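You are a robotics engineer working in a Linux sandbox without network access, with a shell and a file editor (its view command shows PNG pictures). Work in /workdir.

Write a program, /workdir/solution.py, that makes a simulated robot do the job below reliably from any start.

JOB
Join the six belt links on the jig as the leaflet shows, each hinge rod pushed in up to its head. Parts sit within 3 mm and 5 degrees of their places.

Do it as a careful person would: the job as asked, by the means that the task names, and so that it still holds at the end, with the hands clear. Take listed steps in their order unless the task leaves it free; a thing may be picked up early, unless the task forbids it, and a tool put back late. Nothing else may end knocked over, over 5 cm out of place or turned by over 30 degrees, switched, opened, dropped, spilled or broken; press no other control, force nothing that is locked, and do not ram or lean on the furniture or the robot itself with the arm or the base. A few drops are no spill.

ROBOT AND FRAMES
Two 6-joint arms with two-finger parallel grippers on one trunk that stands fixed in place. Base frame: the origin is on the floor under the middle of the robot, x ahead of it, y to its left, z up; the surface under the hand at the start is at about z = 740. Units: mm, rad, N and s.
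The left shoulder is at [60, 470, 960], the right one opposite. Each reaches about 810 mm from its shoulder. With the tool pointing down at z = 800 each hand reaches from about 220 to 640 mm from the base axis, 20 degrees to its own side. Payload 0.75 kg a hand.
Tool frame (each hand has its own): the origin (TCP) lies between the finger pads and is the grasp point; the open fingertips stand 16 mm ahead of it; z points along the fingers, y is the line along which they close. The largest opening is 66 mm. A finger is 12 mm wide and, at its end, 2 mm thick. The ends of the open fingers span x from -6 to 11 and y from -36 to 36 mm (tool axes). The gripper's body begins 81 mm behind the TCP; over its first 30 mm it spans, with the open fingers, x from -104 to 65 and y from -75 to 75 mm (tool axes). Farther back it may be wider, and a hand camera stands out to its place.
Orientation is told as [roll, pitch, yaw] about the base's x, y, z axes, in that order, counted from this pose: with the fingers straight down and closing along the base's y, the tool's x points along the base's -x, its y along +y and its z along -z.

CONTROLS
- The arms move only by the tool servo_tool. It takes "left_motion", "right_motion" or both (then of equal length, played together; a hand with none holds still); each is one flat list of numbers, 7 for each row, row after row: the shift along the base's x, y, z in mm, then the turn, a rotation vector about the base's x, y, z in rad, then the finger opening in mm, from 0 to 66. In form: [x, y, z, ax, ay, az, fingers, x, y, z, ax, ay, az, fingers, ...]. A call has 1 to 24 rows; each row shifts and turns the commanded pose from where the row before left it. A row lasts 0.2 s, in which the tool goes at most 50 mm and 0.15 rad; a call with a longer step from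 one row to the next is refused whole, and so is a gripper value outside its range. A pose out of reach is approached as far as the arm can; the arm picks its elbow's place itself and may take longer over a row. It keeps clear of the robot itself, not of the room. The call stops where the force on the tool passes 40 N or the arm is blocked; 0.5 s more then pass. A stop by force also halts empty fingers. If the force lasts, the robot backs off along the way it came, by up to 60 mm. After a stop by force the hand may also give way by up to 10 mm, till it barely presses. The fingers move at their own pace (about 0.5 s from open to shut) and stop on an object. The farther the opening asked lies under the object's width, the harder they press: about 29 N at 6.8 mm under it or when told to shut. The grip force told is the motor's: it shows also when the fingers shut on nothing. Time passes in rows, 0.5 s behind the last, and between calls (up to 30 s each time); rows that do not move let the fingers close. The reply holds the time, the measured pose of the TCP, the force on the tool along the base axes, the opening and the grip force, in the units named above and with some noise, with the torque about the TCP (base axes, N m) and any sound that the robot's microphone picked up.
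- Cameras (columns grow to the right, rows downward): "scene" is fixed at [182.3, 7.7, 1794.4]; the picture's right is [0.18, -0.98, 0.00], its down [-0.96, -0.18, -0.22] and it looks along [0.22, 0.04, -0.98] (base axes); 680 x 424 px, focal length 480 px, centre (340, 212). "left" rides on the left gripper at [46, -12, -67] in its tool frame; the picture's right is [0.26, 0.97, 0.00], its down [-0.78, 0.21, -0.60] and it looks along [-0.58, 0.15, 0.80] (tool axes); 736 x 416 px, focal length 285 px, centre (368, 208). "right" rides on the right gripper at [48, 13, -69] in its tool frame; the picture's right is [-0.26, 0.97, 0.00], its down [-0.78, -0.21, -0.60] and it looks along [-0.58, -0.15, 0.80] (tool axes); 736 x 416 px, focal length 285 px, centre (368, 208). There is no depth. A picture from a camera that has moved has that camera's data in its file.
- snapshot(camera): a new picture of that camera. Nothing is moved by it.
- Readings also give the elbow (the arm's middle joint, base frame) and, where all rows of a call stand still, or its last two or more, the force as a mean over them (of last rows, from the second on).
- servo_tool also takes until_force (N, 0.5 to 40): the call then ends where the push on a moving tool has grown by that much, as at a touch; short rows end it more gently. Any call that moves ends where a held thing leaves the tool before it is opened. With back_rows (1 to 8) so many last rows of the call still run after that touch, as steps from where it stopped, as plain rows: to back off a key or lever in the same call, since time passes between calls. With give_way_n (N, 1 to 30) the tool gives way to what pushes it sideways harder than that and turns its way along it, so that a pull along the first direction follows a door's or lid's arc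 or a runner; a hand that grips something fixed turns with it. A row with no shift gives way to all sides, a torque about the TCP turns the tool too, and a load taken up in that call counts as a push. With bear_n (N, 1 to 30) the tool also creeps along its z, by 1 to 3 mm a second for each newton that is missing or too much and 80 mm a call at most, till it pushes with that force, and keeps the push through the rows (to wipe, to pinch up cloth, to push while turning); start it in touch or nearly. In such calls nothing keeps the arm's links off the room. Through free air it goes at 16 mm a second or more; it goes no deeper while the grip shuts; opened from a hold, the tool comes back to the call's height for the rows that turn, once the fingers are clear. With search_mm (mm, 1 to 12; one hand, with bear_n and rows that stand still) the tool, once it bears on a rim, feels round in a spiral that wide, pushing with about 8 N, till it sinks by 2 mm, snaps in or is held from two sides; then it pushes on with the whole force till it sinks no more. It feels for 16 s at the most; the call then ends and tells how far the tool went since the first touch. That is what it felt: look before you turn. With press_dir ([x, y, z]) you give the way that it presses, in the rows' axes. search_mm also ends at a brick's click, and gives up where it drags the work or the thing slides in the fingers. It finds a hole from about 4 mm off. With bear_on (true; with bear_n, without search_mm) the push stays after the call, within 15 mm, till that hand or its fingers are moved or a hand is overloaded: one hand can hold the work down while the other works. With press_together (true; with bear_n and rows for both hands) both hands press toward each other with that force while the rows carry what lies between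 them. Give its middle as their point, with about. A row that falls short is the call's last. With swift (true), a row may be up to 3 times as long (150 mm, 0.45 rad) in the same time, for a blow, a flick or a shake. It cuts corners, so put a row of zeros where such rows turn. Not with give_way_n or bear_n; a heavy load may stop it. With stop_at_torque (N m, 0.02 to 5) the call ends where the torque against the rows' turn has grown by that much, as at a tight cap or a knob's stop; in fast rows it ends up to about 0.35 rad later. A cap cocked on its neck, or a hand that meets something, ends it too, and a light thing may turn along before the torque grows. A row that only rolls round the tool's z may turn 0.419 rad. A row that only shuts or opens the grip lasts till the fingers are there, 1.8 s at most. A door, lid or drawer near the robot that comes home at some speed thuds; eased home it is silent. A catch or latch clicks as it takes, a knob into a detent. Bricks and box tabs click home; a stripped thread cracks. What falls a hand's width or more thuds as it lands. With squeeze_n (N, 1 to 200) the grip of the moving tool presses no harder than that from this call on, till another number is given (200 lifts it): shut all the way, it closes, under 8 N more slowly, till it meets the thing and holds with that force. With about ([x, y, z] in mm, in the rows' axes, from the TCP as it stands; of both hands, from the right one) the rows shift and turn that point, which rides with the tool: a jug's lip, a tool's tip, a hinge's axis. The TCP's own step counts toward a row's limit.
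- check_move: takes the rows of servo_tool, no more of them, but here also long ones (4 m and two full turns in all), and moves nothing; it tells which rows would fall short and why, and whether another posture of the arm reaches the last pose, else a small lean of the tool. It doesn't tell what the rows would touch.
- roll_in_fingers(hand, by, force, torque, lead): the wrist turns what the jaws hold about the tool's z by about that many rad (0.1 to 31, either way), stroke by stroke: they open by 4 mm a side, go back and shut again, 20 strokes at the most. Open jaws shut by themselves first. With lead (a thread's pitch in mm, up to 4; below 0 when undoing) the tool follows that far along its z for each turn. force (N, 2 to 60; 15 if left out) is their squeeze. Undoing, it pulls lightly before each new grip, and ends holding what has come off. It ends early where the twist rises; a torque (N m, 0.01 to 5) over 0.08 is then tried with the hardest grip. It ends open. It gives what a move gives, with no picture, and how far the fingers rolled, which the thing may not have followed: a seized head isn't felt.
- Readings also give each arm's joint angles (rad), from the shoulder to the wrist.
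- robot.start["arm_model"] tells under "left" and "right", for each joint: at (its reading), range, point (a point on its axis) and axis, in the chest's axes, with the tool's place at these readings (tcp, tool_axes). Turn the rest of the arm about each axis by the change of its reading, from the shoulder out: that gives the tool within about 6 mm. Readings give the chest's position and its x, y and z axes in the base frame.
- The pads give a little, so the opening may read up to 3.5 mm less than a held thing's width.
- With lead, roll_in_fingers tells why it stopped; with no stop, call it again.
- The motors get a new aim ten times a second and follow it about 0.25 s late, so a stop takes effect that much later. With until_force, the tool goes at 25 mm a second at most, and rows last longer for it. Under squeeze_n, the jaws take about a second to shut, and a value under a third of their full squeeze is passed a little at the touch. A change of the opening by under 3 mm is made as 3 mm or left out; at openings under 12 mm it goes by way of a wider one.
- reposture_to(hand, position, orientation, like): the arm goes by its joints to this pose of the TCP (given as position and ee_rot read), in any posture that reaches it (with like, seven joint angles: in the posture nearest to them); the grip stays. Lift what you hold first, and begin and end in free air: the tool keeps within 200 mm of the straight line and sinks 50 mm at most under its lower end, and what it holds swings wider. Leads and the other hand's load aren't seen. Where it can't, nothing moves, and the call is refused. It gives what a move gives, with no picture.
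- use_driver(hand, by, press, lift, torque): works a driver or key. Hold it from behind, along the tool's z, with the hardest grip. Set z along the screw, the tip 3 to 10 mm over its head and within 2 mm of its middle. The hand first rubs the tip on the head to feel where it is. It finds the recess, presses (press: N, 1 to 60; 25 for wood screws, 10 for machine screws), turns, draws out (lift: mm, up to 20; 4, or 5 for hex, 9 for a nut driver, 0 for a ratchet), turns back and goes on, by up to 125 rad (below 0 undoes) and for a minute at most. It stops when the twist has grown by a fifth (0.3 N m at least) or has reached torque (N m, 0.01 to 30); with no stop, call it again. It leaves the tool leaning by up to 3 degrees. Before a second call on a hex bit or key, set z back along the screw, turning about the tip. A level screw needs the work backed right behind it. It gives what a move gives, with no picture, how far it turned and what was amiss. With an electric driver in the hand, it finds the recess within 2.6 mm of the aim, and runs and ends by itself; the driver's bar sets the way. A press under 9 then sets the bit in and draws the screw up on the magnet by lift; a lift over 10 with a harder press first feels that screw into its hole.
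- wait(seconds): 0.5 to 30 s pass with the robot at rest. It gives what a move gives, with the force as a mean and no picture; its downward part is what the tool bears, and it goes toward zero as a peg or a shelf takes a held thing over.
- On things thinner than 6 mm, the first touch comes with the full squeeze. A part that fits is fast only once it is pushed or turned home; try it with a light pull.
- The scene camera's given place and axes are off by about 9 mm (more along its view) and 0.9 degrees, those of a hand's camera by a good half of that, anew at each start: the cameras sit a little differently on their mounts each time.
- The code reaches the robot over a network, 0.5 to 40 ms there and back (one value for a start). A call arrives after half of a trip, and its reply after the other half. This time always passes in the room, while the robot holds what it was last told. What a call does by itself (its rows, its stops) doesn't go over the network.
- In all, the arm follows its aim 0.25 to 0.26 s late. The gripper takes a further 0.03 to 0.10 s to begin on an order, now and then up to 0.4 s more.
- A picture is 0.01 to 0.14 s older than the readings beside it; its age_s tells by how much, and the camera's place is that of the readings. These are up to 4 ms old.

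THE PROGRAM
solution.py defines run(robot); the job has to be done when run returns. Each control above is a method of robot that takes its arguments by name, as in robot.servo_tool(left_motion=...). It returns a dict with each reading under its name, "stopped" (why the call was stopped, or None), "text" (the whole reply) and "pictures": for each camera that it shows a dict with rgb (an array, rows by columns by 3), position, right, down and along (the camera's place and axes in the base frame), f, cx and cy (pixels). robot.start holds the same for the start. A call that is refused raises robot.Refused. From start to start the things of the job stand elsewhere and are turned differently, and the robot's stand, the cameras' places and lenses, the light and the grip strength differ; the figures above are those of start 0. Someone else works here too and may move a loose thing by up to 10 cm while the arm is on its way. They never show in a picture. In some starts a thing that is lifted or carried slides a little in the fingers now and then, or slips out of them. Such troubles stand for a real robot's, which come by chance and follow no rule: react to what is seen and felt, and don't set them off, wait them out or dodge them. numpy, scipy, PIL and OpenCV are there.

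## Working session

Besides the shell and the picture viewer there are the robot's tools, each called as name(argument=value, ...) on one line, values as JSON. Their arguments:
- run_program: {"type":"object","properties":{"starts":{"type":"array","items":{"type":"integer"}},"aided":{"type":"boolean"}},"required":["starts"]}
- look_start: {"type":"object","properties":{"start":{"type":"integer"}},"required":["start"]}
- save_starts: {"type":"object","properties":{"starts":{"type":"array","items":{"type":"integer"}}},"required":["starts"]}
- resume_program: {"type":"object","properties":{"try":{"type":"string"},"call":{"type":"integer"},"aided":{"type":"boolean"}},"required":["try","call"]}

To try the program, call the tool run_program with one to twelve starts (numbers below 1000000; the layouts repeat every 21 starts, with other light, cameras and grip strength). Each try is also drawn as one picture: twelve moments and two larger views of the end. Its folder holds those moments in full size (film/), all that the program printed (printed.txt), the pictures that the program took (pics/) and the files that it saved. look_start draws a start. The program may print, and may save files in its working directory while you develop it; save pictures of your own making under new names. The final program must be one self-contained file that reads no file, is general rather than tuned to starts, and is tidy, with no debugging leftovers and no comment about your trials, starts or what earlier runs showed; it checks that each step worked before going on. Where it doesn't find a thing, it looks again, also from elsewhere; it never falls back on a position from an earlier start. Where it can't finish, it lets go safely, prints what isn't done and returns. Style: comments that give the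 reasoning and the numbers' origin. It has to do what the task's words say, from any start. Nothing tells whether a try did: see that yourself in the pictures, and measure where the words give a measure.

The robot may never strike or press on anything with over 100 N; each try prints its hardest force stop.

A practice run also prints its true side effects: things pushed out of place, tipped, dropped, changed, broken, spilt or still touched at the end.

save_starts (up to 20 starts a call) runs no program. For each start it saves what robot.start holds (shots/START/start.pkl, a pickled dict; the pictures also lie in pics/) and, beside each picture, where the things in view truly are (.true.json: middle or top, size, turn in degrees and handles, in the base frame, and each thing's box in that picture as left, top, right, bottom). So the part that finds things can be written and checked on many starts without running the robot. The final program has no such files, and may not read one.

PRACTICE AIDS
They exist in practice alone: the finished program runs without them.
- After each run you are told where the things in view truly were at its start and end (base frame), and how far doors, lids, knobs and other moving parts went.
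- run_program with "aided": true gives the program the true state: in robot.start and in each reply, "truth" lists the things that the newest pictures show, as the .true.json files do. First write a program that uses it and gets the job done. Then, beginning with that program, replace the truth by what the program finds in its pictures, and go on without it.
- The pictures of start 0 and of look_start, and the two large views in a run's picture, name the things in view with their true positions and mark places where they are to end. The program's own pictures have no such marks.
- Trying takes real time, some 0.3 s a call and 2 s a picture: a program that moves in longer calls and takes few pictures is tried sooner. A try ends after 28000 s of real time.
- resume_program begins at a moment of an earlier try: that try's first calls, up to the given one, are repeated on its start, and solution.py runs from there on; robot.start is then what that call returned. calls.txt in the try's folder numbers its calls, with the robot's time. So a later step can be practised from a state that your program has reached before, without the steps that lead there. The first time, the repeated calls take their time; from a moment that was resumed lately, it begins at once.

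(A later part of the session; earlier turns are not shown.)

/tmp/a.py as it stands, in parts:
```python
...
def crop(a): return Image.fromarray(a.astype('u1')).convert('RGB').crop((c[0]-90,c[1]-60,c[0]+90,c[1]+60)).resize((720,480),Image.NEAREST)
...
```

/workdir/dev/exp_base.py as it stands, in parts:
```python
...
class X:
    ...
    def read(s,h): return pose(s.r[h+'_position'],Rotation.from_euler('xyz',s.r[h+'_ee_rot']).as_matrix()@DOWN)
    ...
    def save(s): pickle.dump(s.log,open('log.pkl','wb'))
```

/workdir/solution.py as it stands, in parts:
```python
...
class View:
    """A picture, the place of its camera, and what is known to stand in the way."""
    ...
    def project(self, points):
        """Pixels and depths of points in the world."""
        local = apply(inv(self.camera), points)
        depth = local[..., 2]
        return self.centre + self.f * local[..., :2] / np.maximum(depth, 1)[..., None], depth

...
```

run_program(starts=[89,90,91,92,93,94,95,96,97,98,99,100])

```text
start 89: the program ran to its end; ended at 1982 s after 903 calls; force stops 0; side effects: none; picture: runs/043_start89/film.png
truly, at the start (base frame, mm): blue belt link middle [479.0, -19.0, 754.0], turned 102.0 degrees; white flight link middle [384.0, 222.0, 765.0], turned 152.0 degrees; blue belt link middle [391.0, 361.0, 754.0], turned 116.0 degrees; yellow marker link middle [509.0, 540.0, 754.0], turned 60.0 degrees; white flight link middle [559.0, 340.0, 765.0], turned 113.0 degrees; blue belt link middle [746.0, 387.0, 754.0], turned -14.0 degrees; hinge rod middle [470.0, -218.0, 769.0], turned -76.0 degrees; hinge rod middle [479.0, -257.0, 769.0], turned -76.0 degrees; hinge rod middle [489.0, -296.0, 769.0], turned -76.0 degrees; hinge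 rod middle [498.0, -335.0, 769.0], turned -76.0 degrees; hinge rod middle [507.0, -374.0, 769.0], turned -76.0 degrees; notched rod rest middle [498.0, -294.0, 755.0], turned -76.0 degrees
truly, at the end (base frame, mm): blue belt link middle [580.0, 85.0, 799.0], turned 91.0 degrees; white flight link middle [580.0, -15.0, 810.0], turned 91.0 degrees; blue belt link middle [580.0, 185.0, 799.0], turned -90.0 degrees; yellow marker link middle [580.0, 35.0, 799.0], turned 91.0 degrees; white flight link middle [580.0, 135.0, 810.0], turned 91.0 degrees; blue belt link middle [580.0, -65.0, 799.0], turned -90.0 degrees; hinge rod middle [572.0, -40.0, 791.0], turned -90.0 degrees; hinge rod middle [572.0, 110.0, 791.0], turned -89.0 degrees; hinge rod middle [572.0, 10.0, 791.0], turned -89.0 degrees; hinge rod middle [572.0, 60.0, 791.0], turned -89.0 degrees
Trying again: the fingers have missed the part
Done: the six links are joined, and each rod was seen to be in up to its head.

start 90: the program ran to its end; ended at 2463 s after 999 calls; force stops 0; side effects: none; picture: runs/043_start90/film.png
truly, at the start (base frame, mm): blue belt link middle [360.0, 200.0, 754.0], turned 78.0 degrees; white flight link middle [546.0, 243.0, 765.0], turned -9.0 degrees; blue belt link middle [665.0, 329.0, 754.0], turned 25.0 degrees; yellow marker link middle [527.0, 541.0, 754.0], turned -16.0 degrees; white flight link middle [369.0, 426.0, 765.0], turned 37.0 degrees; blue belt link middle [654.0, 444.0, 754.0], turned -3.0 degrees; hinge rod middle [339.0, -44.0, 769.0], turned -81.0 degrees; hinge rod middle [345.0, -84.0, 769.0], turned -81.0 degrees; hinge rod middle [351.0, -123.0, 769.0], turned -81.0 degrees; hinge rod middle [357.0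, -163.0, 769.0], turned -81.0 degrees; hinge rod middle [363.0, -202.0, 769.0], turned -81.0 degrees; notched rod rest middle [360.0, -122.0, 755.0], turned -81.0 degrees
truly, at the end (base frame, mm): blue belt link middle [480.0, 235.0, 799.0], turned -89.0 degrees; white flight link middle [480.0, 185.0, 810.0], turned 91.0 degrees; blue belt link middle [480.0, 135.0, 799.0], turned 90.0 degrees; yellow marker link middle [480.0, 85.0, 799.0], turned 91.0 degrees; white flight link middle [480.0, 35.0, 810.0], turned -89.0 degrees; blue belt link middle [480.0, -15.0, 799.0], turned 90.0 degrees; hinge rod middle [472.0, 210.0, 791.0], turned -89.0 degrees; hinge rod middle [472.0, 160.0, 791.0], turned -89.0 degrees; hinge rod middle [472.0, 110.0, 791.0], turned -89.0 degrees; hinge rod middle [472.0, 60.0, 791.0], turned -89.0 degrees; hinge rod middle [472.0, 10.0, 791.0], turned -89.0 degrees
truly, parts that move: spares box lid flap turns from 90 (shut) to 0 (open) degrees: 0 at the start, 0 to 0 on the way, 0 at the end
Trying again: the left arm stopped: stopped in row 4 (left hand): the held thing left the tool; the commanded pose is now the measured one
Done: the six links are joined, and each rod was seen to be in up to its head.

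start 91: the program ran to its end; ended at 1771 s after 813 calls; force stops 0; side effects: none; picture: runs/043_start91/film.png
truly, at the start (base frame, mm): blue belt link middle [627.0, 282.0, 754.0], turned 41.0 degrees; white flight link middle [659.0, 72.0, 765.0], turned 147.0 degrees; blue belt link middle [406.0, 12.0, 754.0], turned 125.0 degrees; yellow marker link middle [455.0, 141.0, 754.0], turned -51.0 degrees; white flight link middle [642.0, -188.0, 765.0], turned -32.0 degrees; blue belt link middle [514.0, 317.0, 754.0], turned 7.0 degrees; hinge rod middle [344.0, -288.0, 769.0], turned -54.0 degrees; hinge rod middle [367.0, -320.0, 769.0], turned -54.0 degrees; hinge rod middle [391.0, -352.0, 769.0], turned -54.0 degrees; hinge rod middle [414.0, -385.0, 769.0], turned -54.0 degrees; hinge rod middle [438.0, -417.0, 769.0], turned -54.0 degrees; notched rod rest middle [399.0, -347.0, 755.0], turned -54.0 degrees
truly, at the end (base frame, mm): blue belt link middle [530.0, -215.0, 799.0], turned 90.0 degrees; white flight link middle [530.0, -165.0, 810.0], turned 91.0 degrees; blue belt link middle [530.0, -65.0, 799.0], turned 91.0 degrees; yellow marker link middle [530.0, -115.0, 799.0], turned -89.0 degrees; white flight link middle [530.0, -14.0, 810.0], turned -90.0 degrees; blue belt link middle [530.0, 35.0, 799.0], turned -90.0 degrees; hinge rod middle [522.0, -90.0, 791.0], turned -89.0 degrees; hinge rod middle [522.0, -190.0, 791.0], turned -89.0 degrees; hinge rod middle [522.0, -140.0, 791.0], turned -89.0 degrees; hinge rod middle [522.0, 10.0, 791.0], turned -90.0 degrees; hinge rod middle [521.0, -40.0, 791.0], turned -90.0 degrees
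Trying again: the right arm stopped: stopped in row 5 (right hand): the held thing left the tool; the commanded pose is now the measured one
Done: the six links are joined, and each rod was seen to be in up to its head.

start 92: the program ran to its end; ended at 2790 s after 1128 calls; force stops 0; side effects: none; picture: runs/043_start92/film.png
truly, at the start (base frame, mm): blue belt link middle [377.0, -47.0, 754.0], turned 78.0 degrees; white flight link middle [483.0, 267.0, 765.0], turned -169.0 degrees; blue belt link middle [321.0, 470.0, 754.0], turned -150.0 degrees; yellow marker link middle [339.0, 172.0, 754.0], turned 23.0 degrees; white flight link middle [355.0, 306.0, 765.0], turned 115.0 degrees; blue belt link middle [589.0, 313.0, 754.0], turned 161.0 degrees; hinge rod middle [392.0, -251.0, 769.0], turned -72.0 degrees; hinge rod middle [404.0, -289.0, 769.0], turned -72.0 degrees; hinge rod middle [417.0, -327.0, 769.0], turned -72.0 degrees; hinge rod middle [429.0, -365.0, 769.0], turned -72.0 degrees; hinge rod middle [441.0, -403.0, 769.0], turned -72.0 degrees; leaflet middle [661.0, -24.0, 873.0], turned -103.0 degrees; notched rod rest middle [426.0, -324.0, 755.0], turned -72.0 degrees
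truly, at the end (base frame, mm): blue belt link middle [480.0, 135.0, 799.0], turned 91.0 degrees; white flight link middle [480.0, 85.0, 810.0], turned 91.0 degrees; blue belt link middle [480.0, -115.0, 799.0], turned 90.0 degrees; yellow marker link middle [480.0, -15.0, 799.0], turned -90.0 degrees; white flight link middle [480.0, -65.0, 810.0], turned 90.0 degrees; blue belt link middle [480.0, 35.0, 799.0], turned 91.0 degrees; hinge rod middle [472.0, 10.0, 791.0], turned -89.0 degrees; hinge rod middle [472.0, -90.0, 791.0], turned -90.0 degrees; hinge rod middle [472.0, -40.0, 791.0], turned -90.0 degrees
Trying again: the part isn't where it was
Trying again: the rod doesn't go into its hinge
Done: the six links are joined, and each rod was seen to be in up to its head.

start 93: the program ran to its end; ended at 1577 s after 727 calls; force stops 0; side effects: none; picture: runs/043_start93/film.png
truly, at the start (base frame, mm): blue belt link middle [388.0, 367.0, 754.0], turned -25.0 degrees; white flight link middle [410.0, 561.0, 765.0], turned -98.0 degrees; blue belt link middle [569.0, 363.0, 754.0], turned -38.0 degrees; yellow marker link middle [293.0, 563.0, 754.0], turned 78.0 degrees; white flight link middle [330.0, 161.0, 765.0], turned -28.0 degrees; blue belt link middle [616.0, 611.0, 754.0], turned 37.0 degrees; hinge rod middle [343.0, 26.0, 769.0], turned -61.0 degrees; hinge rod middle [362.0, -10.0, 769.0], turned -61.0 degrees; hinge rod middle [381.0, -45.0, 769.0], turned -61.0 degrees; hinge rod middle [400.0, -80.0, 769.0], turned -61.0 degrees; hinge rod middle [419.0, -115.0, 769.0], turned -61.0 degrees; notched rod rest middle [389.0, -40.0, 755.0], turned -61.0 degrees
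truly, at the end (base frame, mm): blue belt link middle [480.0, 185.0, 799.0], turned 90.0 degrees; white flight link middle [480.0, 85.0, 810.0], turned 91.0 degrees; blue belt link middle [480.0, 285.0, 799.0], turned -89.0 degrees; yellow marker link middle [480.0, 135.0, 799.0], turned -89.0 degrees; white flight link middle [480.0, 235.0, 810.0], turned -89.0 degrees; blue belt link middle [480.0, 36.0, 799.0], turned 90.0 degrees; hinge rod middle [472.0, 260.0, 791.0], turned -89.0 degrees; hinge rod middle [472.0, 210.0, 791.0], turned -90.0 degrees; hinge rod middle [471.0, 160.0, 791.0], turned -90.0 degrees; hinge rod middle [472.0, 110.0, 791.0], turned -89.0 degrees; hinge rod middle [472.0, 60.0, 791.0], turned -89.0 degrees; spares box lid flap middle [425.0, -981.0, 741.0], turned to 0.0 degrees (shut 90.0, open 0.0)
truly, parts that move: spares box lid flap turns from 90 (shut) to 0 (open) degrees: 0 at the start, 0 to 0 on the way, 0 at the end
Done: the six links are joined, and each rod was seen to be in up to its head.

start 94: the program ran to its end; ended at 1782 s after 813 calls; force stops 0; side effects: none; picture: runs/043_start94/film.png
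truly, at the start (base frame, mm): blue belt link middle [438.0, 260.0, 754.0], turned 76.0 degrees; white flight link middle [515.0, 421.0, 765.0], turned 127.0 degrees; blue belt link middle [510.0, 69.0, 754.0], turned 10.0 degrees; yellow marker link middle [379.0, 500.0, 754.0], turned 166.0 degrees; white flight link middle [372.0, 59.0, 765.0], turned 18.0 degrees; blue belt link middle [636.0, 535.0, 754.0], turned -134.0 degrees; hinge rod middle [366.0, -89.0, 769.0], turned -78.0 degrees; hinge rod middle [375.0, -128.0, 769.0], turned -78.0 degrees; hinge rod middle [383.0, -168.0, 769.0], turned -78.0 degrees; hinge rod middle [391.0, -207.0, 769.0], turned -78.0 degrees; hinge rod middle [399.0, -246.0, 769.0], turned -78.0 degrees; notched rod rest middle [392.0, -166.0, 755.0], turned -78.0 degrees; leaflet middle [790.0, 163.0, 873.0], turned -75.0 degrees
truly, at the end (base frame, mm): blue belt link middle [580.0, 85.0, 799.0], turned 91.0 degrees; white flight link middle [580.0, -15.0, 810.0], turned 91.0 degrees; blue belt link middle [580.0, 185.0, 799.0], turned 91.0 degrees; yellow marker link middle [580.0, 35.0, 799.0], turned 91.0 degrees; white flight link middle [580.0, 135.0, 810.0], turned 91.0 degrees; blue belt link middle [580.0, -65.0, 799.0], turned -90.0 degrees; hinge rod middle [572.0, 160.0, 791.0], turned -89.0 degrees; hinge rod middle [572.0, 60.0, 791.0], turned -89.0 degrees; hinge rod middle [572.0, 110.0, 791.0], turned -89.0 degrees; hinge rod middle [572.0, 10.0, 791.0], turned -89.0 degrees; hinge rod middle [572.0, -40.0, 791.0], turned -89.0 degrees
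Trying again: the part isn't where it was
Done: the six links are joined, and each rod was seen to be in up to its head.

start 95: the program ran to its end; ended at 2545 s after 1084 calls; force stops 0; side effects: none; picture: runs/043_start95/film.png
truly, at the start (base frame, mm): blue belt link middle [300.0, 372.0, 754.0], turned -149.0 degrees; white flight link middle [595.0, 486.0, 765.0], turned 173.0 degrees; blue belt link middle [520.0, 370.0, 754.0], turned 106.0 degrees; yellow marker link middle [299.0, 581.0, 754.0], turned -168.0 degrees; white flight link middle [309.0, 2.0, 765.0], turned -85.0 degrees; blue belt link middle [517.0, 95.0, 754.0], turned -81.0 degrees; hinge rod middle [342.0, -86.0, 769.0], turned -86.0 degrees; hinge rod middle [345.0, -125.0, 769.0], turned -86.0 degrees; hinge rod middle [349.0, -165.0, 769.0], turned -86.0 degrees; hinge rod middle [352.0, -205.0, 769.0], turned -86.0 degrees; hinge rod middle [355.0, -245.0, 769.0], turned -86.0 degrees; notched rod rest middle [358.0, -165.0, 755.0], turned -86.0 degrees
truly, at the end (base frame, mm): blue belt link middle [430.0, -65.0, 799.0], turned 90.0 degrees; white flight link middle [430.0, -15.0, 810.0], turned 91.0 degrees; blue belt link middle [430.0, 85.0, 799.0], turned -89.0 degrees; yellow marker link middle [430.0, 35.0, 799.0], turned 90.0 degrees; white flight link middle [430.0, 135.0, 810.0], turned -89.0 degrees; blue belt link middle [430.0, 185.0, 799.0], turned -89.0 degrees; hinge rod middle [422.0, 110.0, 791.0], turned -89.0 degrees; hinge rod middle [422.0, 160.0, 791.0], turned -89.0 degrees; hinge rod middle [422.0, 60.0, 791.0], turned -89.0 degrees; hinge rod middle [422.0, 10.0, 791.0], turned -90.0 degrees; hinge rod middle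 [422.0, -40.0, 791.0], turned -90.0 degrees
truly, parts that move: spares box lid flap turns from 90 (shut) to 0 (open) degrees: 0 at the start, 0 to 0 on the way, 0 at the end
Trying again: the rod doesn't go into its hinge
Done: the six links are joined, and each rod was seen to be in up to its head.

start 96: the program ran to its end; ended at 1740 s after 818 calls; force stops 0; side effects: none; picture: runs/043_start96/film.png
truly, at the start (base frame, mm): blue belt link middle [310.0, 351.0, 754.0], turned 32.0 degrees; white flight link middle [346.0, 173.0, 765.0], turned 20.0 degrees; blue belt link middle [576.0, 166.0, 754.0], turned -155.0 degrees; yellow marker link middle [478.0, 549.0, 754.0], turned -60.0 degrees; white flight link middle [407.0, -51.0, 765.0], turned 162.0 degrees; blue belt link middle [626.0, 356.0, 754.0], turned 127.0 degrees; hinge rod middle [487.0, -212.0, 769.0], turned -117.0 degrees; hinge rod middle [469.0, -248.0, 769.0], turned -117.0 degrees; hinge rod middle [451.0, -283.0, 769.0], turned -117.0 degrees; hinge rod middle [433.0, -319.0, 769.0], turned -117.0 degrees; hinge rod middle [414.0, -355.0, 769.0], turned -117.0 degrees; notched rod rest middle [459.0, -288.0, 755.0], turned -117.0 degrees
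truly, at the end (base frame, mm): blue belt link middle [480.0, -65.0, 799.0], turned -90.0 degrees; white flight link middle [480.0, 135.0, 810.0], turned -89.0 degrees; blue belt link middle [480.0, 185.0, 799.0], turned -89.0 degrees; yellow marker link middle [480.0, 35.0, 799.0], turned 91.0 degrees; white flight link middle [480.0, -15.0, 810.0], turned 90.0 degrees; blue belt link middle [480.0, 85.0, 799.0], turned 91.0 degrees; hinge rod middle [472.0, 60.0, 791.0], turned -89.0 degrees; hinge rod middle [472.0, 160.0, 791.0], turned -89.0 degrees; hinge rod middle [472.0, 110.0, 791.0], turned -89.0 degrees; hinge rod middle [472.0, 10.0, 791.0], turned -89.0 degrees; hinge rod middle [472.0, -40.0, 791.0], turned -90.0 degrees
truly, parts that move: spares box lid flap turns from 90 (shut) to 0 (open) degrees: 0 at the start, 0 to 0 on the way, 0 at the end
Done: the six links are joined, and each rod was seen to be in up to its head.

start 97: the program ran to its end; ended at 1897 s after 890 calls; force stops 0; side effects: none; picture: runs/043_start97/film.png
truly, at the start (base frame, mm): blue belt link middle [263.0, 167.0, 754.0], turned -173.0 degrees; white flight link middle [541.0, 228.0, 765.0], turned 157.0 degrees; blue belt link middle [322.0, 338.0, 754.0], turned 21.0 degrees; yellow marker link middle [414.0, 213.0, 754.0], turned 57.0 degrees; white flight link middle [400.0, 48.0, 765.0], turned 146.0 degrees; blue belt link middle [560.0, 391.0, 754.0], turned -91.0 degrees; hinge rod middle [377.0, -179.0, 769.0], turned -98.0 degrees; hinge rod middle [372.0, -219.0, 769.0], turned -98.0 degrees; hinge rod middle [366.0, -259.0, 769.0], turned -98.0 degrees; hinge rod middle [361.0, -298.0, 769.0], turned -98.0 degrees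; hinge rod middle [355.0, -338.0, 769.0], turned -98.0 degrees; notched rod rest middle [376.0, -260.0, 755.0], turned -98.0 degrees
truly, at the end (base frame, mm): blue belt link middle [480.0, 85.0, 799.0], turned 91.0 degrees; white flight link middle [480.0, 35.0, 810.0], turned 90.0 degrees; blue belt link middle [480.0, -15.0, 799.0], turned -90.0 degrees; yellow marker link middle [480.0, -65.0, 799.0], turned 90.0 degrees; white flight link middle [480.0, -115.0, 810.0], turned 91.0 degrees; blue belt link middle [480.0, -165.0, 799.0], turned -90.0 degrees; hinge rod middle [472.0, 10.0, 791.0], turned -90.0 degrees; hinge rod middle [472.0, 60.0, 791.0], turned -89.0 degrees; hinge rod middle [472.0, -90.0, 791.0], turned -89.0 degrees; hinge rod middle [472.0, -40.0, 791.0], turned -90.0 degrees; hinge rod middle [472.0, -140.0, 791.0], turned -89.0 degrees
Trying again: the rod doesn't go into its hinge
Done: the six links are joined, and each rod was seen to be in up to its head.

start 98: the program ran to its end; ended at 2085 s after 902 calls; force stops 0; side effects: none; picture: runs/043_start98/film.png
truly, at the start (base frame, mm): blue belt link middle [299.0, 584.0, 754.0], turned 125.0 degrees; white flight link middle [311.0, 369.0, 765.0], turned 93.0 degrees; blue belt link middle [418.0, 507.0, 754.0], turned 69.0 degrees; yellow marker link middle [531.0, 305.0, 754.0], turned 160.0 degrees; white flight link middle [373.0, 132.0, 765.0], turned 2.0 degrees; blue belt link middle [677.0, 542.0, 754.0], turned -142.0 degrees; hinge rod middle [492.0, -147.0, 769.0], turned -101.0 degrees; hinge rod middle [484.0, -187.0, 769.0], turned -101.0 degrees; hinge rod middle [477.0, -226.0, 769.0], turned -101.0 degrees; hinge rod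 middle [469.0, -265.0, 769.0], turned -101.0 degrees; hinge rod middle [461.0, -304.0, 769.0], turned -101.0 degrees; notched rod rest middle [486.0, -228.0, 755.0], turned -101.0 degrees
truly, at the end (base frame, mm): blue belt link middle [480.0, -65.0, 799.0], turned 90.0 degrees; white flight link middle [480.0, -15.0, 810.0], turned -89.0 degrees; blue belt link middle [480.0, 185.0, 799.0], turned -90.0 degrees; yellow marker link middle [480.0, 35.0, 799.0], turned -90.0 degrees; white flight link middle [480.0, 135.0, 810.0], turned -89.0 degrees; blue belt link middle [480.0, 85.0, 799.0], turned -89.0 degrees; hinge rod middle [472.0, 60.0, 791.0], turned -90.0 degrees; hinge rod middle [472.0, 10.0, 791.0], turned -89.0 degrees; hinge rod middle [472.0, 160.0, 791.0], turned -89.0 degrees; hinge rod middle [472.0, 110.0, 791.0], turned -89.0 degrees; hinge rod middle [472.0, -40.0, 791.0], turned -89.0 degrees
Done: the six links are joined, and each rod was seen to be in up to its head.

start 99: the program ran to its end; ended at 1679 s after 778 calls; force stops 0; side effects: none; picture: runs/043_start99/film.png
truly, at the start (base frame, mm): blue belt link middle [380.0, 240.0, 754.0], turned 114.0 degrees; white flight link middle [393.0, 102.0, 765.0], turned -27.0 degrees; blue belt link middle [581.0, 346.0, 754.0], turned 113.0 degrees; yellow marker link middle [353.0, 445.0, 754.0], turned 0.0 degrees; white flight link middle [332.0, 342.0, 765.0], turned -97.0 degrees; blue belt link middle [545.0, 520.0, 754.0], turned -137.0 degrees; hinge rod middle [468.0, -175.0, 769.0], turned -84.0 degrees; hinge rod middle [472.0, -215.0, 769.0], turned -84.0 degrees; hinge rod middle [477.0, -254.0, 769.0], turned -84.0 degrees; hinge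 rod middle [481.0, -294.0, 769.0], turned -84.0 degrees; hinge rod middle [486.0, -334.0, 769.0], turned -84.0 degrees; notched rod rest middle [486.0, -253.0, 755.0], turned -84.0 degrees
truly, at the end (base frame, mm): blue belt link middle [530.0, 135.0, 799.0], turned 90.0 degrees; white flight link middle [530.0, 85.0, 810.0], turned -89.0 degrees; blue belt link middle [530.0, 35.0, 799.0], turned 91.0 degrees; yellow marker link middle [530.0, -15.0, 799.0], turned 90.0 degrees; white flight link middle [530.0, -65.0, 810.0], turned -89.0 degrees; blue belt link middle [530.0, -115.0, 799.0], turned 90.0 degrees; hinge rod middle [522.0, 60.0, 791.0], turned -89.0 degrees; hinge rod middle [522.0, 10.0, 791.0], turned -90.0 degrees; hinge rod middle [522.0, -40.0, 791.0], turned -90.0 degrees; hinge rod middle [522.0, 110.0, 791.0], turned -90.0 degrees; hinge rod middle [522.0, -90.0, 791.0], turned -90.0 degrees
Done: the six links are joined, and each rod was seen to be in up to its head.

start 100: the program ran to its end; ended at 1879 s after 869 calls; force stops 0; side effects: none; picture: runs/043_start100/film.png
truly, at the start (base frame, mm): blue belt link middle [449.0, 34.0, 754.0], turned 2.0 degrees; white flight link middle [613.0, 51.0, 765.0], turned 140.0 degrees; blue belt link middle [628.0, 176.0, 754.0], turned -30.0 degrees; yellow marker link middle [336.0, 397.0, 754.0], turned -166.0 degrees; white flight link middle [389.0, -76.0, 765.0], turned 166.0 degrees; blue belt link middle [646.0, 287.0, 754.0], turned -94.0 degrees; hinge rod middle [330.0, -175.0, 769.0], turned -95.0 degrees; hinge rod middle [326.0, -214.0, 769.0], turned -95.0 degrees; hinge rod middle [323.0, -254.0, 769.0], turned -95.0 degrees; hinge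 rod middle [319.0, -294.0, 769.0], turned -95.0 degrees; hinge rod middle [315.0, -334.0, 769.0], turned -95.0 degrees; notched rod rest middle [332.0, -255.0, 755.0], turned -95.0 degrees
truly, at the end (base frame, mm): blue belt link middle [530.0, 85.0, 799.0], turned 91.0 degrees; white flight link middle [530.0, 35.0, 810.0], turned -90.0 degrees; blue belt link middle [530.0, -165.0, 799.0], turned -89.0 degrees; yellow marker link middle [530.0, -65.0, 799.0], turned 90.0 degrees; white flight link middle [530.0, -115.0, 810.0], turned 91.0 degrees; blue belt link middle [530.0, -15.0, 799.0], turned -90.0 degrees; hinge rod middle [522.0, 10.0, 791.0], turned -90.0 degrees; hinge rod middle [522.0, -40.0, 791.0], turned -90.0 degrees; hinge rod middle [521.0, -90.0, 791.0], turned -89.0 degrees; hinge rod middle [522.0, -140.0, 791.0], turned -89.0 degrees
Done: the six links are joined, and each rod was seen to be in up to its head.
```

```bash
cd /workdir && cat dev/gaps.py | head -40; python dev/gaps.py 043 89 580 60 14; echo; python dev/gaps.py 043 92 480 10 14; echo; python dev/gaps.py 043 100 530 -40 14; ls runs/043_start92/film
```

```text
"""gaps.py RUN START JIGX JIGY [n]: how far each rod stands out, in the last hand pictures"""
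import sys, glob, json
from PIL import Image
exec(open('solution.py').read())
run_, start, jx, jy = sys.argv[1], sys.argv[2], float(sys.argv[3]), float(sys.argv[4])
jig = Thing(JIG, flat(jx, jy, JIG_Z, 0))
belt = [Thing(LINKS[c], jig.T @ S) for c, S in zip(BELT, SLOTS)]
ps = [p for p in sorted(glob.glob(f'runs/{run_}_start{start}/pics/*.png'), key=lambda p: int(p.split('/')[-1].split('_')[0])) if 'scene' not in p][-int(sys.argv[5]):]
for p in ps:
    c = json.load(open(p[:-4] + '.json')); c['rgb'] = np.array(Image.open(p).convert('RGB'))
    v = View(c)
    f = Fit([v], [jig] + belt, v.camera, np.repeat((8, 0.05), 3), search=4)
    if f.score < 0.35 or f.count < 200: print(p[-14:], 'no', round(f.score, 2), f.count); continue
    v.follow(inv(f.move)); v.screens = [jig] + belt
    out = []
    for H in HINGES:
        T = jig.T @ H
        g = Fit([v], [(ROD, T)], T, (0.5, 6, 0.5, 0.03, 1e-6, 0.03), 1)
        head = apply(g.move @ T, [(0, y, 0) for y in (-15, -9, -3)])
        ok = g.count > 20 and g.score > .55 and v.share_of('orange', head) > .4
        out.append(f"{offset(T, g.move @ T)[1]:5.1f}({g.score:.2f},{norm(T[:3,3]-v.camera[:3,3]):3.0f})" if ok else '       -       ')
    print(p[-14:], round(f.score, 2), f.count, *out)
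/882_right.png no 0.18 1058
/894_right.png 0.36 2055   0.8(0.76,298)   1.3(0.82,266)  -1.3(0.74,240)        -               -       
s/900_left.png 0.63 987        -               -               -          0.8(0.81,182)        -       
/902_right.png no 0.21 1854
s/904_left.png 0.63 986        -               -               -          0.9(0.79,182)        -       
/908_right.png no 0.32 1763
s/910_left.png 0.64 983        -               -               -          0.9(0.81,181)        -       
/913_right.png no 0.33 1644
s/915_left.png 0.64 984        -               -               -          0.9(0.81,181)        -       
s/925_left.png 0.63 989        -               -               -          0.7(0.83,181)  -1.2(0.82,221)
/939_right.png 0.5 1694        -          0.2(0.76,219)   1.3(0.74,191)   1.2(0.76,173)  -0.3(0.61,168)
s/944_left.png 0.64 1488        -               -          0.5(0.76,203)   0.5(0.75,234)  -0.5(0.73,271)
s/946_left.png 0.64 1482        -               -          0.5(0.78,202)   0.6(0.79,234)  -0.5(0.72,271)
s/953_left.png 0.64 1468        -               -          0.5(0.76,202)   0.4(0.75,233)   0.8(0.78,270)

1104_right.png no 0.14 2087
1107_right.png no 0.16 2306
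/1113_left.png 0.72 1585        -               -          0.4(0.83,224)   0.6(0.82,247)        -       
1115_right.png no 0.2 1550
/1117_left.png 0.72 1575        -               -          0.5(0.81,224)   0.6(0.86,247)        -       
1121_right.png no 0.21 1599
/1123_left.png 0.73 1566        -               -          0.5(0.78,224)   0.5(0.85,247)        -       
1126_right.png no 0.19 1506
/1128_left.png 0.71 1562        -               -          0.5(0.81,223)   0.5(0.87,247)        -       
/1135_left.png 0.73 1556        -               -          0.5(0.86,223)   0.4(0.86,246)        -       
1156_right.png no 0.28 1920
/1161_left.png 0.76 1168        -               -               -          0.0(0.87,243)        -       
/1163_left.png 0.76 1164        -               -               -         -0.0(0.90,242)        -       
/1170_left.png 0.75 1154        -               -               -          0.1(0.83,242)   0.1(0.86,275)

/854_right.png no 0.13 255
/863_right.png no 0.29 2012
s/869_left.png 0.66 1031        -               -          0.2(0.80,142)   0.5(0.80,177)        -       
/871_right.png no 0.22 1147
s/873_left.png 0.66 1031        -               -          0.1(0.79,142)   0.5(0.82,177)        -       
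/877_right.png no 0.26 1436
s/879_left.png 0.66 1032        -               -          0.1(0.78,141)   0.4(0.82,176)        -       
/882_right.png no 0.29 1472
s/884_left.png 0.66 1034        -               -          0.2(0.78,141)   0.2(0.81,176)        -       
s/893_left.png 0.67 1038        -               -          0.2(0.77,141)   0.5(0.84,176) -10.4(0.88,217)
/907_right.png 0.43 1767        -          1.1(0.77,220)   0.7(0.81,193)   1.1(0.79,177)        -       
s/912_left.png 0.66 1495        -               -          0.5(0.77,198)   0.0(0.82,230) -10.2(0.78,267)
s/914_left.png 0.67 1516        -               -          0.4(0.77,198)   0.0(0.83,230) -10.2(0.77,267)
s/921_left.png 0.67 1503        -               -          0.4(0.75,197)  -0.0(0.85,229)   0.7(0.77,266)
00_0s.png
01_250s.png
02_591s.png
03_1102s.png
04_1400s.png
05_1668s.png
06_1833s.png
07_2194s.png
08_2314s.png
09_2465s.png
10_2570s.png
11_2790s.png
```

View /workdir/runs/043_start92/film.png

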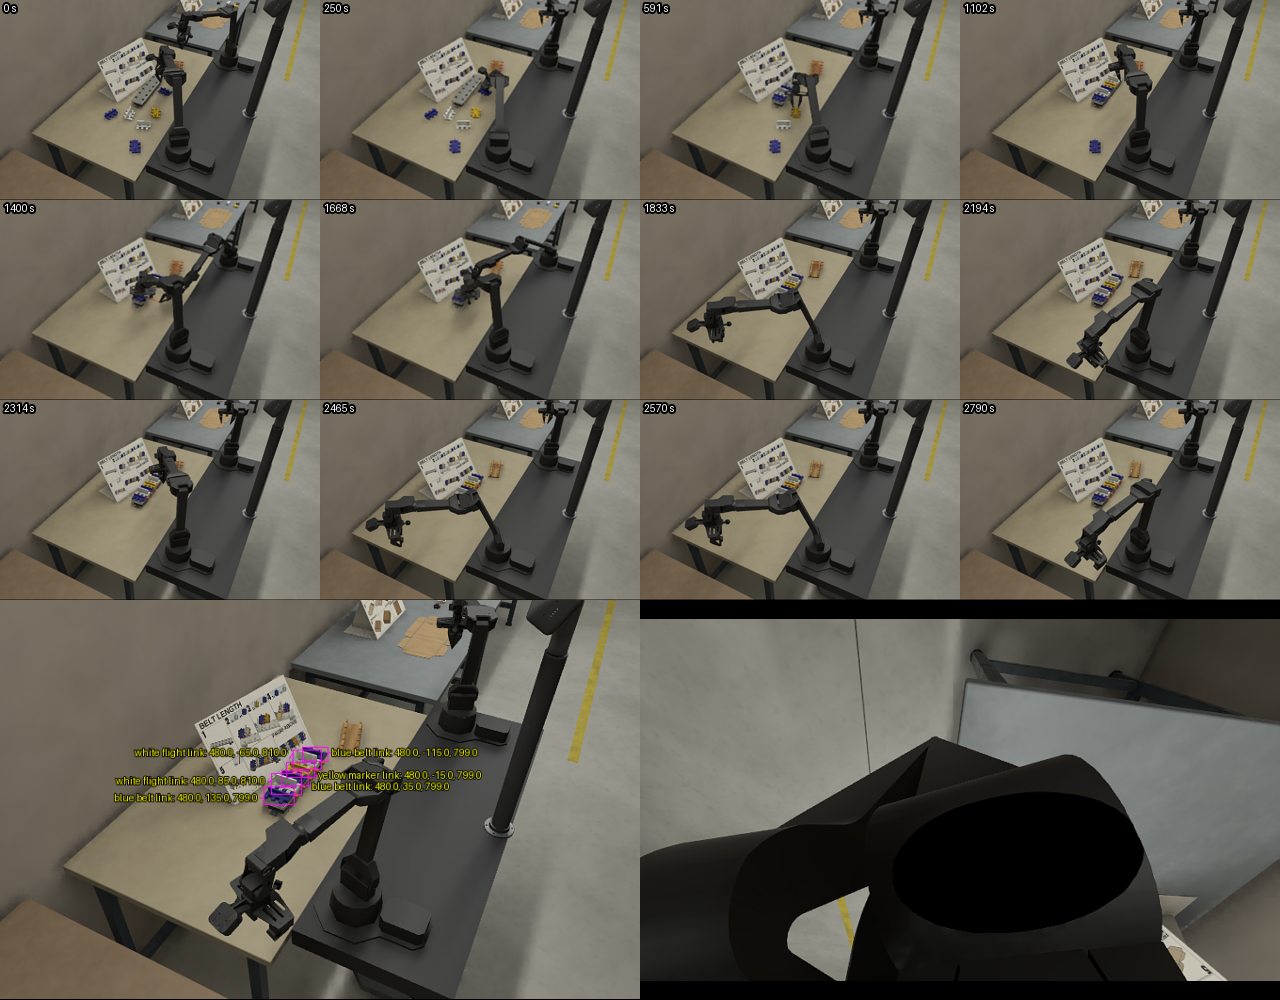

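```bash
cd /workdir && python dev/gaps.py 043 92 480 10 75 | grep -v " no " | head -40; echo; python dev/gaps.py 043 100 530 -40 45 | grep -v " no " | head -24
```

```text
s/777_left.png 0.72 1961   0.6(0.82,218)   0.7(0.84,242)        -               -               -       
s/781_left.png 0.71 1956   0.6(0.81,218)   0.7(0.81,242)        -               -               -       
s/787_left.png 0.71 1950   0.7(0.76,217)   0.7(0.84,241)        -               -               -       
s/794_left.png 0.71 1944   0.7(0.81,217)   0.7(0.83,241)        -               -               -       
s/799_left.png 0.71 1943   0.7(0.80,217)   0.7(0.85,240)        -               -               -       
s/805_left.png 0.71 1943   0.6(0.79,216)   0.7(0.84,240)        -               -               -       
s/811_left.png 0.7 1943   0.6(0.77,216)   0.6(0.85,240)        -               -               -       
s/817_left.png 0.71 1943   0.6(0.77,216)   0.8(0.83,240)        -               -               -       
s/822_left.png 0.7 1943   0.6(0.80,216)   0.7(0.82,240)        -               -               -       
s/828_left.png 0.71 1944   0.6(0.79,216)   0.7(0.81,240)   0.0(0.56,270)        -               -       
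s/837_left.png 0.71 1945   0.6(0.78,216)   0.7(0.84,239)        -               -               -       
s/842_left.png 0.7 1945   0.7(0.78,216)   0.7(0.82,239)        -               -               -       
s/884_left.png 0.44 1921        -               -               -               -               -       
s/887_left.png 0.43 1396        -               -               -               -               -       
/901_right.png 0.58 1335   0.8(0.85,310)   1.0(0.90,264)        -               -               -       
/905_right.png 0.59 1330   1.0(0.82,310)   1.0(0.86,264)        -               -               -       
/911_right.png 0.59 1320   1.0(0.88,310)   0.9(0.91,264)        -               -               -       
/917_right.png 0.58 1315   1.0(0.84,309)   1.0(0.91,263)        -               -               -       
/922_right.png 0.57 1313   0.9(0.87,309)   0.8(0.89,263)        -               -               -       
/932_right.png 0.56 1313   4.8(0.59,309)   0.6(0.87,263)   0.7(0.84,219)        -               -       
s/953_left.png 0.36 2087   0.2(0.81,201)   0.3(0.74,179)   0.1(0.57,169)        -               -       
/958_right.png 0.57 1331   0.6(0.86,311)   0.5(0.89,265)   0.6(0.75,221)        -               -       
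/960_right.png 0.56 1329   0.6(0.82,311)   0.5(0.88,265)   0.6(0.78,221)        -               -       
/968_right.png 0.58 1317   0.7(0.89,310)   0.6(0.87,264)   0.9(0.80,220)        -               -       
/1009_left.png 0.73 1829        -          1.0(0.79,220)   0.9(0.84,243)        -               -       
/1013_left.png 0.73 1827        -          0.6(0.78,220)   0.8(0.83,243)        -               -       
/1020_left.png 0.74 1839        -          0.6(0.78,219)   0.8(0.85,242)        -               -       
/1025_left.png 0.74 1838        -          0.5(0.79,219)   0.8(0.81,242)        -               -       
/1034_left.png 0.67 1833        -          0.4(0.78,219)   0.6(0.84,242) -11.7(0.79,273)        -       
/1060_left.png 0.71 1721        -          1.0(0.84,213)   0.8(0.80,244) -11.5(0.86,280)        -       
/1062_left.png 0.7 1715        -          0.9(0.82,213)   1.2(0.84,244) -11.5(0.86,280)        -       
/1069_left.png 0.71 1728        -          0.6(0.78,212)   0.8(0.83,243)   1.6(0.87,280)        -       
/1113_left.png 0.72 1585        -               -          0.4(0.83,224)   0.6(0.82,247)        -       
/1117_left.png 0.72 1575        -               -          0.5(0.81,224)   0.6(0.86,247)        -       
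/1123_left.png 0.73 1566        -               -          0.5(0.78,224)   0.5(0.85,247)        -       
/1128_left.png 0.71 1562        -               -          0.5(0.81,223)   0.5(0.87,247)        -       
/1135_left.png 0.73 1556        -               -          0.5(0.86,223)   0.4(0.86,246)        -       
/1161_left.png 0.76 1168        -               -               -          0.0(0.87,243)        -       
/1163_left.png 0.76 1164        -               -               -         -0.0(0.90,242)        -       
/1170_left.png 0.75 1154        -               -               -          0.1(0.83,242)   0.1(0.86,275)

s/689_left.png 0.64 1750   0.3(0.80,198)   0.4(0.82,229)        -               -               -       
s/693_left.png 0.64 1749   0.4(0.81,197)   0.5(0.80,229)        -               -               -       
s/699_left.png 0.64 1746   0.4(0.81,197)   0.5(0.83,228)        -               -               -       
s/705_left.png 0.64 1746   0.4(0.82,197)   0.4(0.82,228)        -               -               -       
s/710_left.png 0.64 1746   0.4(0.83,196)   0.4(0.85,228)        -               -               -       
s/720_left.png 0.56 1741   0.4(0.79,196)   0.9(0.79,227)   0.5(0.83,264)        -               -       
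/733_right.png 0.42 2070   1.5(0.71,188)   1.4(0.71,171)   0.2(0.70,168)        -               -       
s/738_left.png 0.64 1751   0.4(0.80,199)   0.6(0.81,231)   0.4(0.86,268)        -               -       
s/740_left.png 0.64 1751   0.4(0.79,199)   0.6(0.83,230)   0.5(0.85,267)        -               -       
s/749_left.png 0.64 1747   0.4(0.79,198)   0.6(0.80,229)   0.4(0.76,266)        -               -       
s/784_left.png 0.66 1647   0.4(0.88,174)   0.4(0.79,196)   0.5(0.76,227)        -               -       
s/788_left.png 0.66 1642        -          0.4(0.81,196)   0.4(0.79,227)        -               -       
s/794_left.png 0.66 1642        -          0.4(0.76,195)   0.5(0.79,227)        -               -       
s/799_left.png 0.66 1639        -          0.5(0.78,195)   0.3(0.79,226)        -               -       
s/810_left.png 0.62 1635        -          0.4(0.78,195)   0.4(0.78,226)   0.1(0.76,263)        -       
/823_right.png 0.41 1985   0.5(0.68,214)   1.3(0.73,185)   0.0(0.73,168)  -0.0(0.59,164)        -       
s/828_left.png 0.67 1662   0.5(0.85,175)   0.4(0.77,197)   0.5(0.85,229)   0.8(0.77,266)        -       
s/830_left.png 0.66 1659   0.4(0.86,175)   0.4(0.80,197)   0.5(0.80,228)   0.7(0.77,266)        -       
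s/837_left.png 0.66 1655        -          0.5(0.75,196)   0.3(0.82,228)   0.7(0.78,265)        -       
s/869_left.png 0.66 1031        -               -          0.2(0.80,142)   0.5(0.80,177)        -       
s/873_left.png 0.66 1031        -               -          0.1(0.79,142)   0.5(0.82,177)        -       
s/879_left.png 0.66 1032        -               -          0.1(0.78,141)   0.4(0.82,176)        -       
s/884_left.png 0.66 1034        -               -          0.2(0.78,141)   0.2(0.81,176)        -       
s/893_left.png 0.67 1038        -               -          0.2(0.77,141)   0.5(0.84,176) -10.4(0.88,217)
```

```bash
cd /workdir && python - <<'E'
import glob, json, numpy as np
from PIL import Image, ImageDraw
exec(open('solution.py').read())
tiles=[]
for s,(jx,jy) in {89:(580,60),92:(480,10),100:(530,-40)}.items():
    p=sorted(glob.glob(f'runs/043_start{s}/pics/*scene.png'), key=lambda p:int(p.split('/')[-1].split('_')[0]))[-1]
    c=json.load(open(p[:-4]+'.json')); im=Image.open(p).convert('RGB'); c['rgb']=np.array(im)
    u,v=View(c).project(np.array([jx,jy,790.]))[0]
    t=im.crop((int(u-100),int(v-55),int(u+100),int(v+55))).resize((1000,550),Image.LANCZOS)
    ImageDraw.Draw(t).text((4,4),p,fill='red'); tiles.append(np.array(t))
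Image.fromarray(np.vstack(tiles)).save('my/end043.png')
E
```

```text
(no output)
```

View /workdir/my/end043.png

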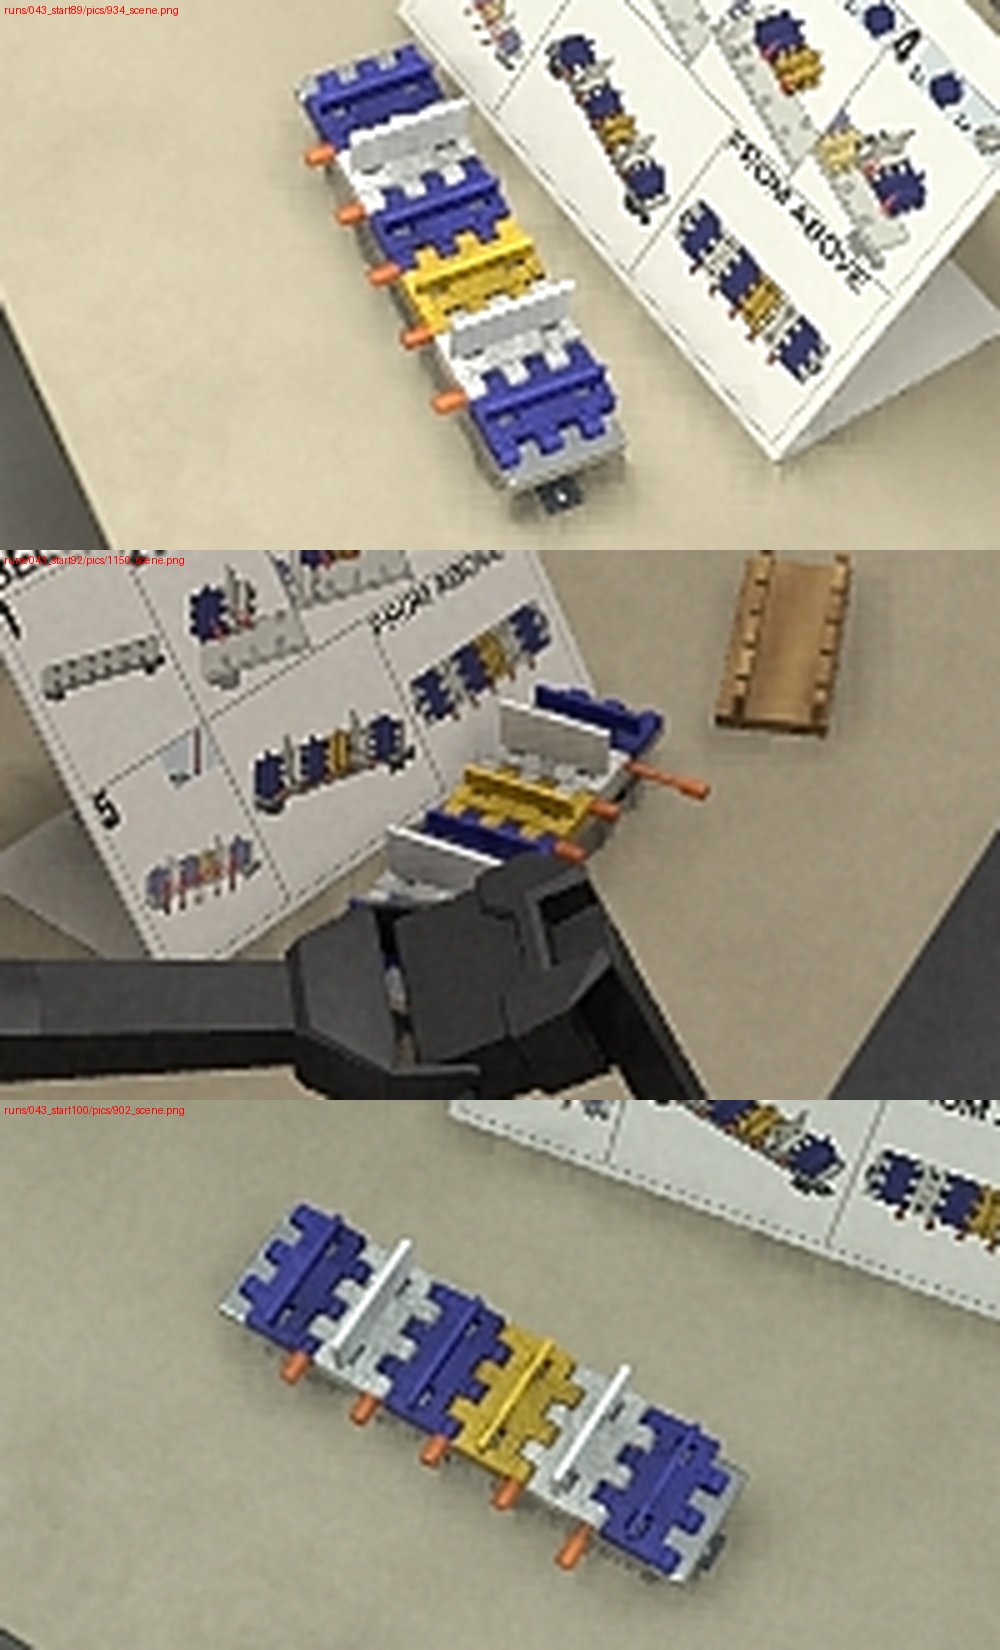

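```bash
cd /workdir && cmp solution.py runs/043_start100/solution.py && echo same; grep -nE "open\(|pickle|truth|\.save\(|imwrite" solution.py; grep -n "^import\|^from" solution.py
```

```text
same
15:import itertools
17:import cv2
18:import numpy as np
19:from scipy.optimize import least_squares
20:from scipy.spatial import ConvexHull
21:from scipy.spatial.transform import Rotation
```

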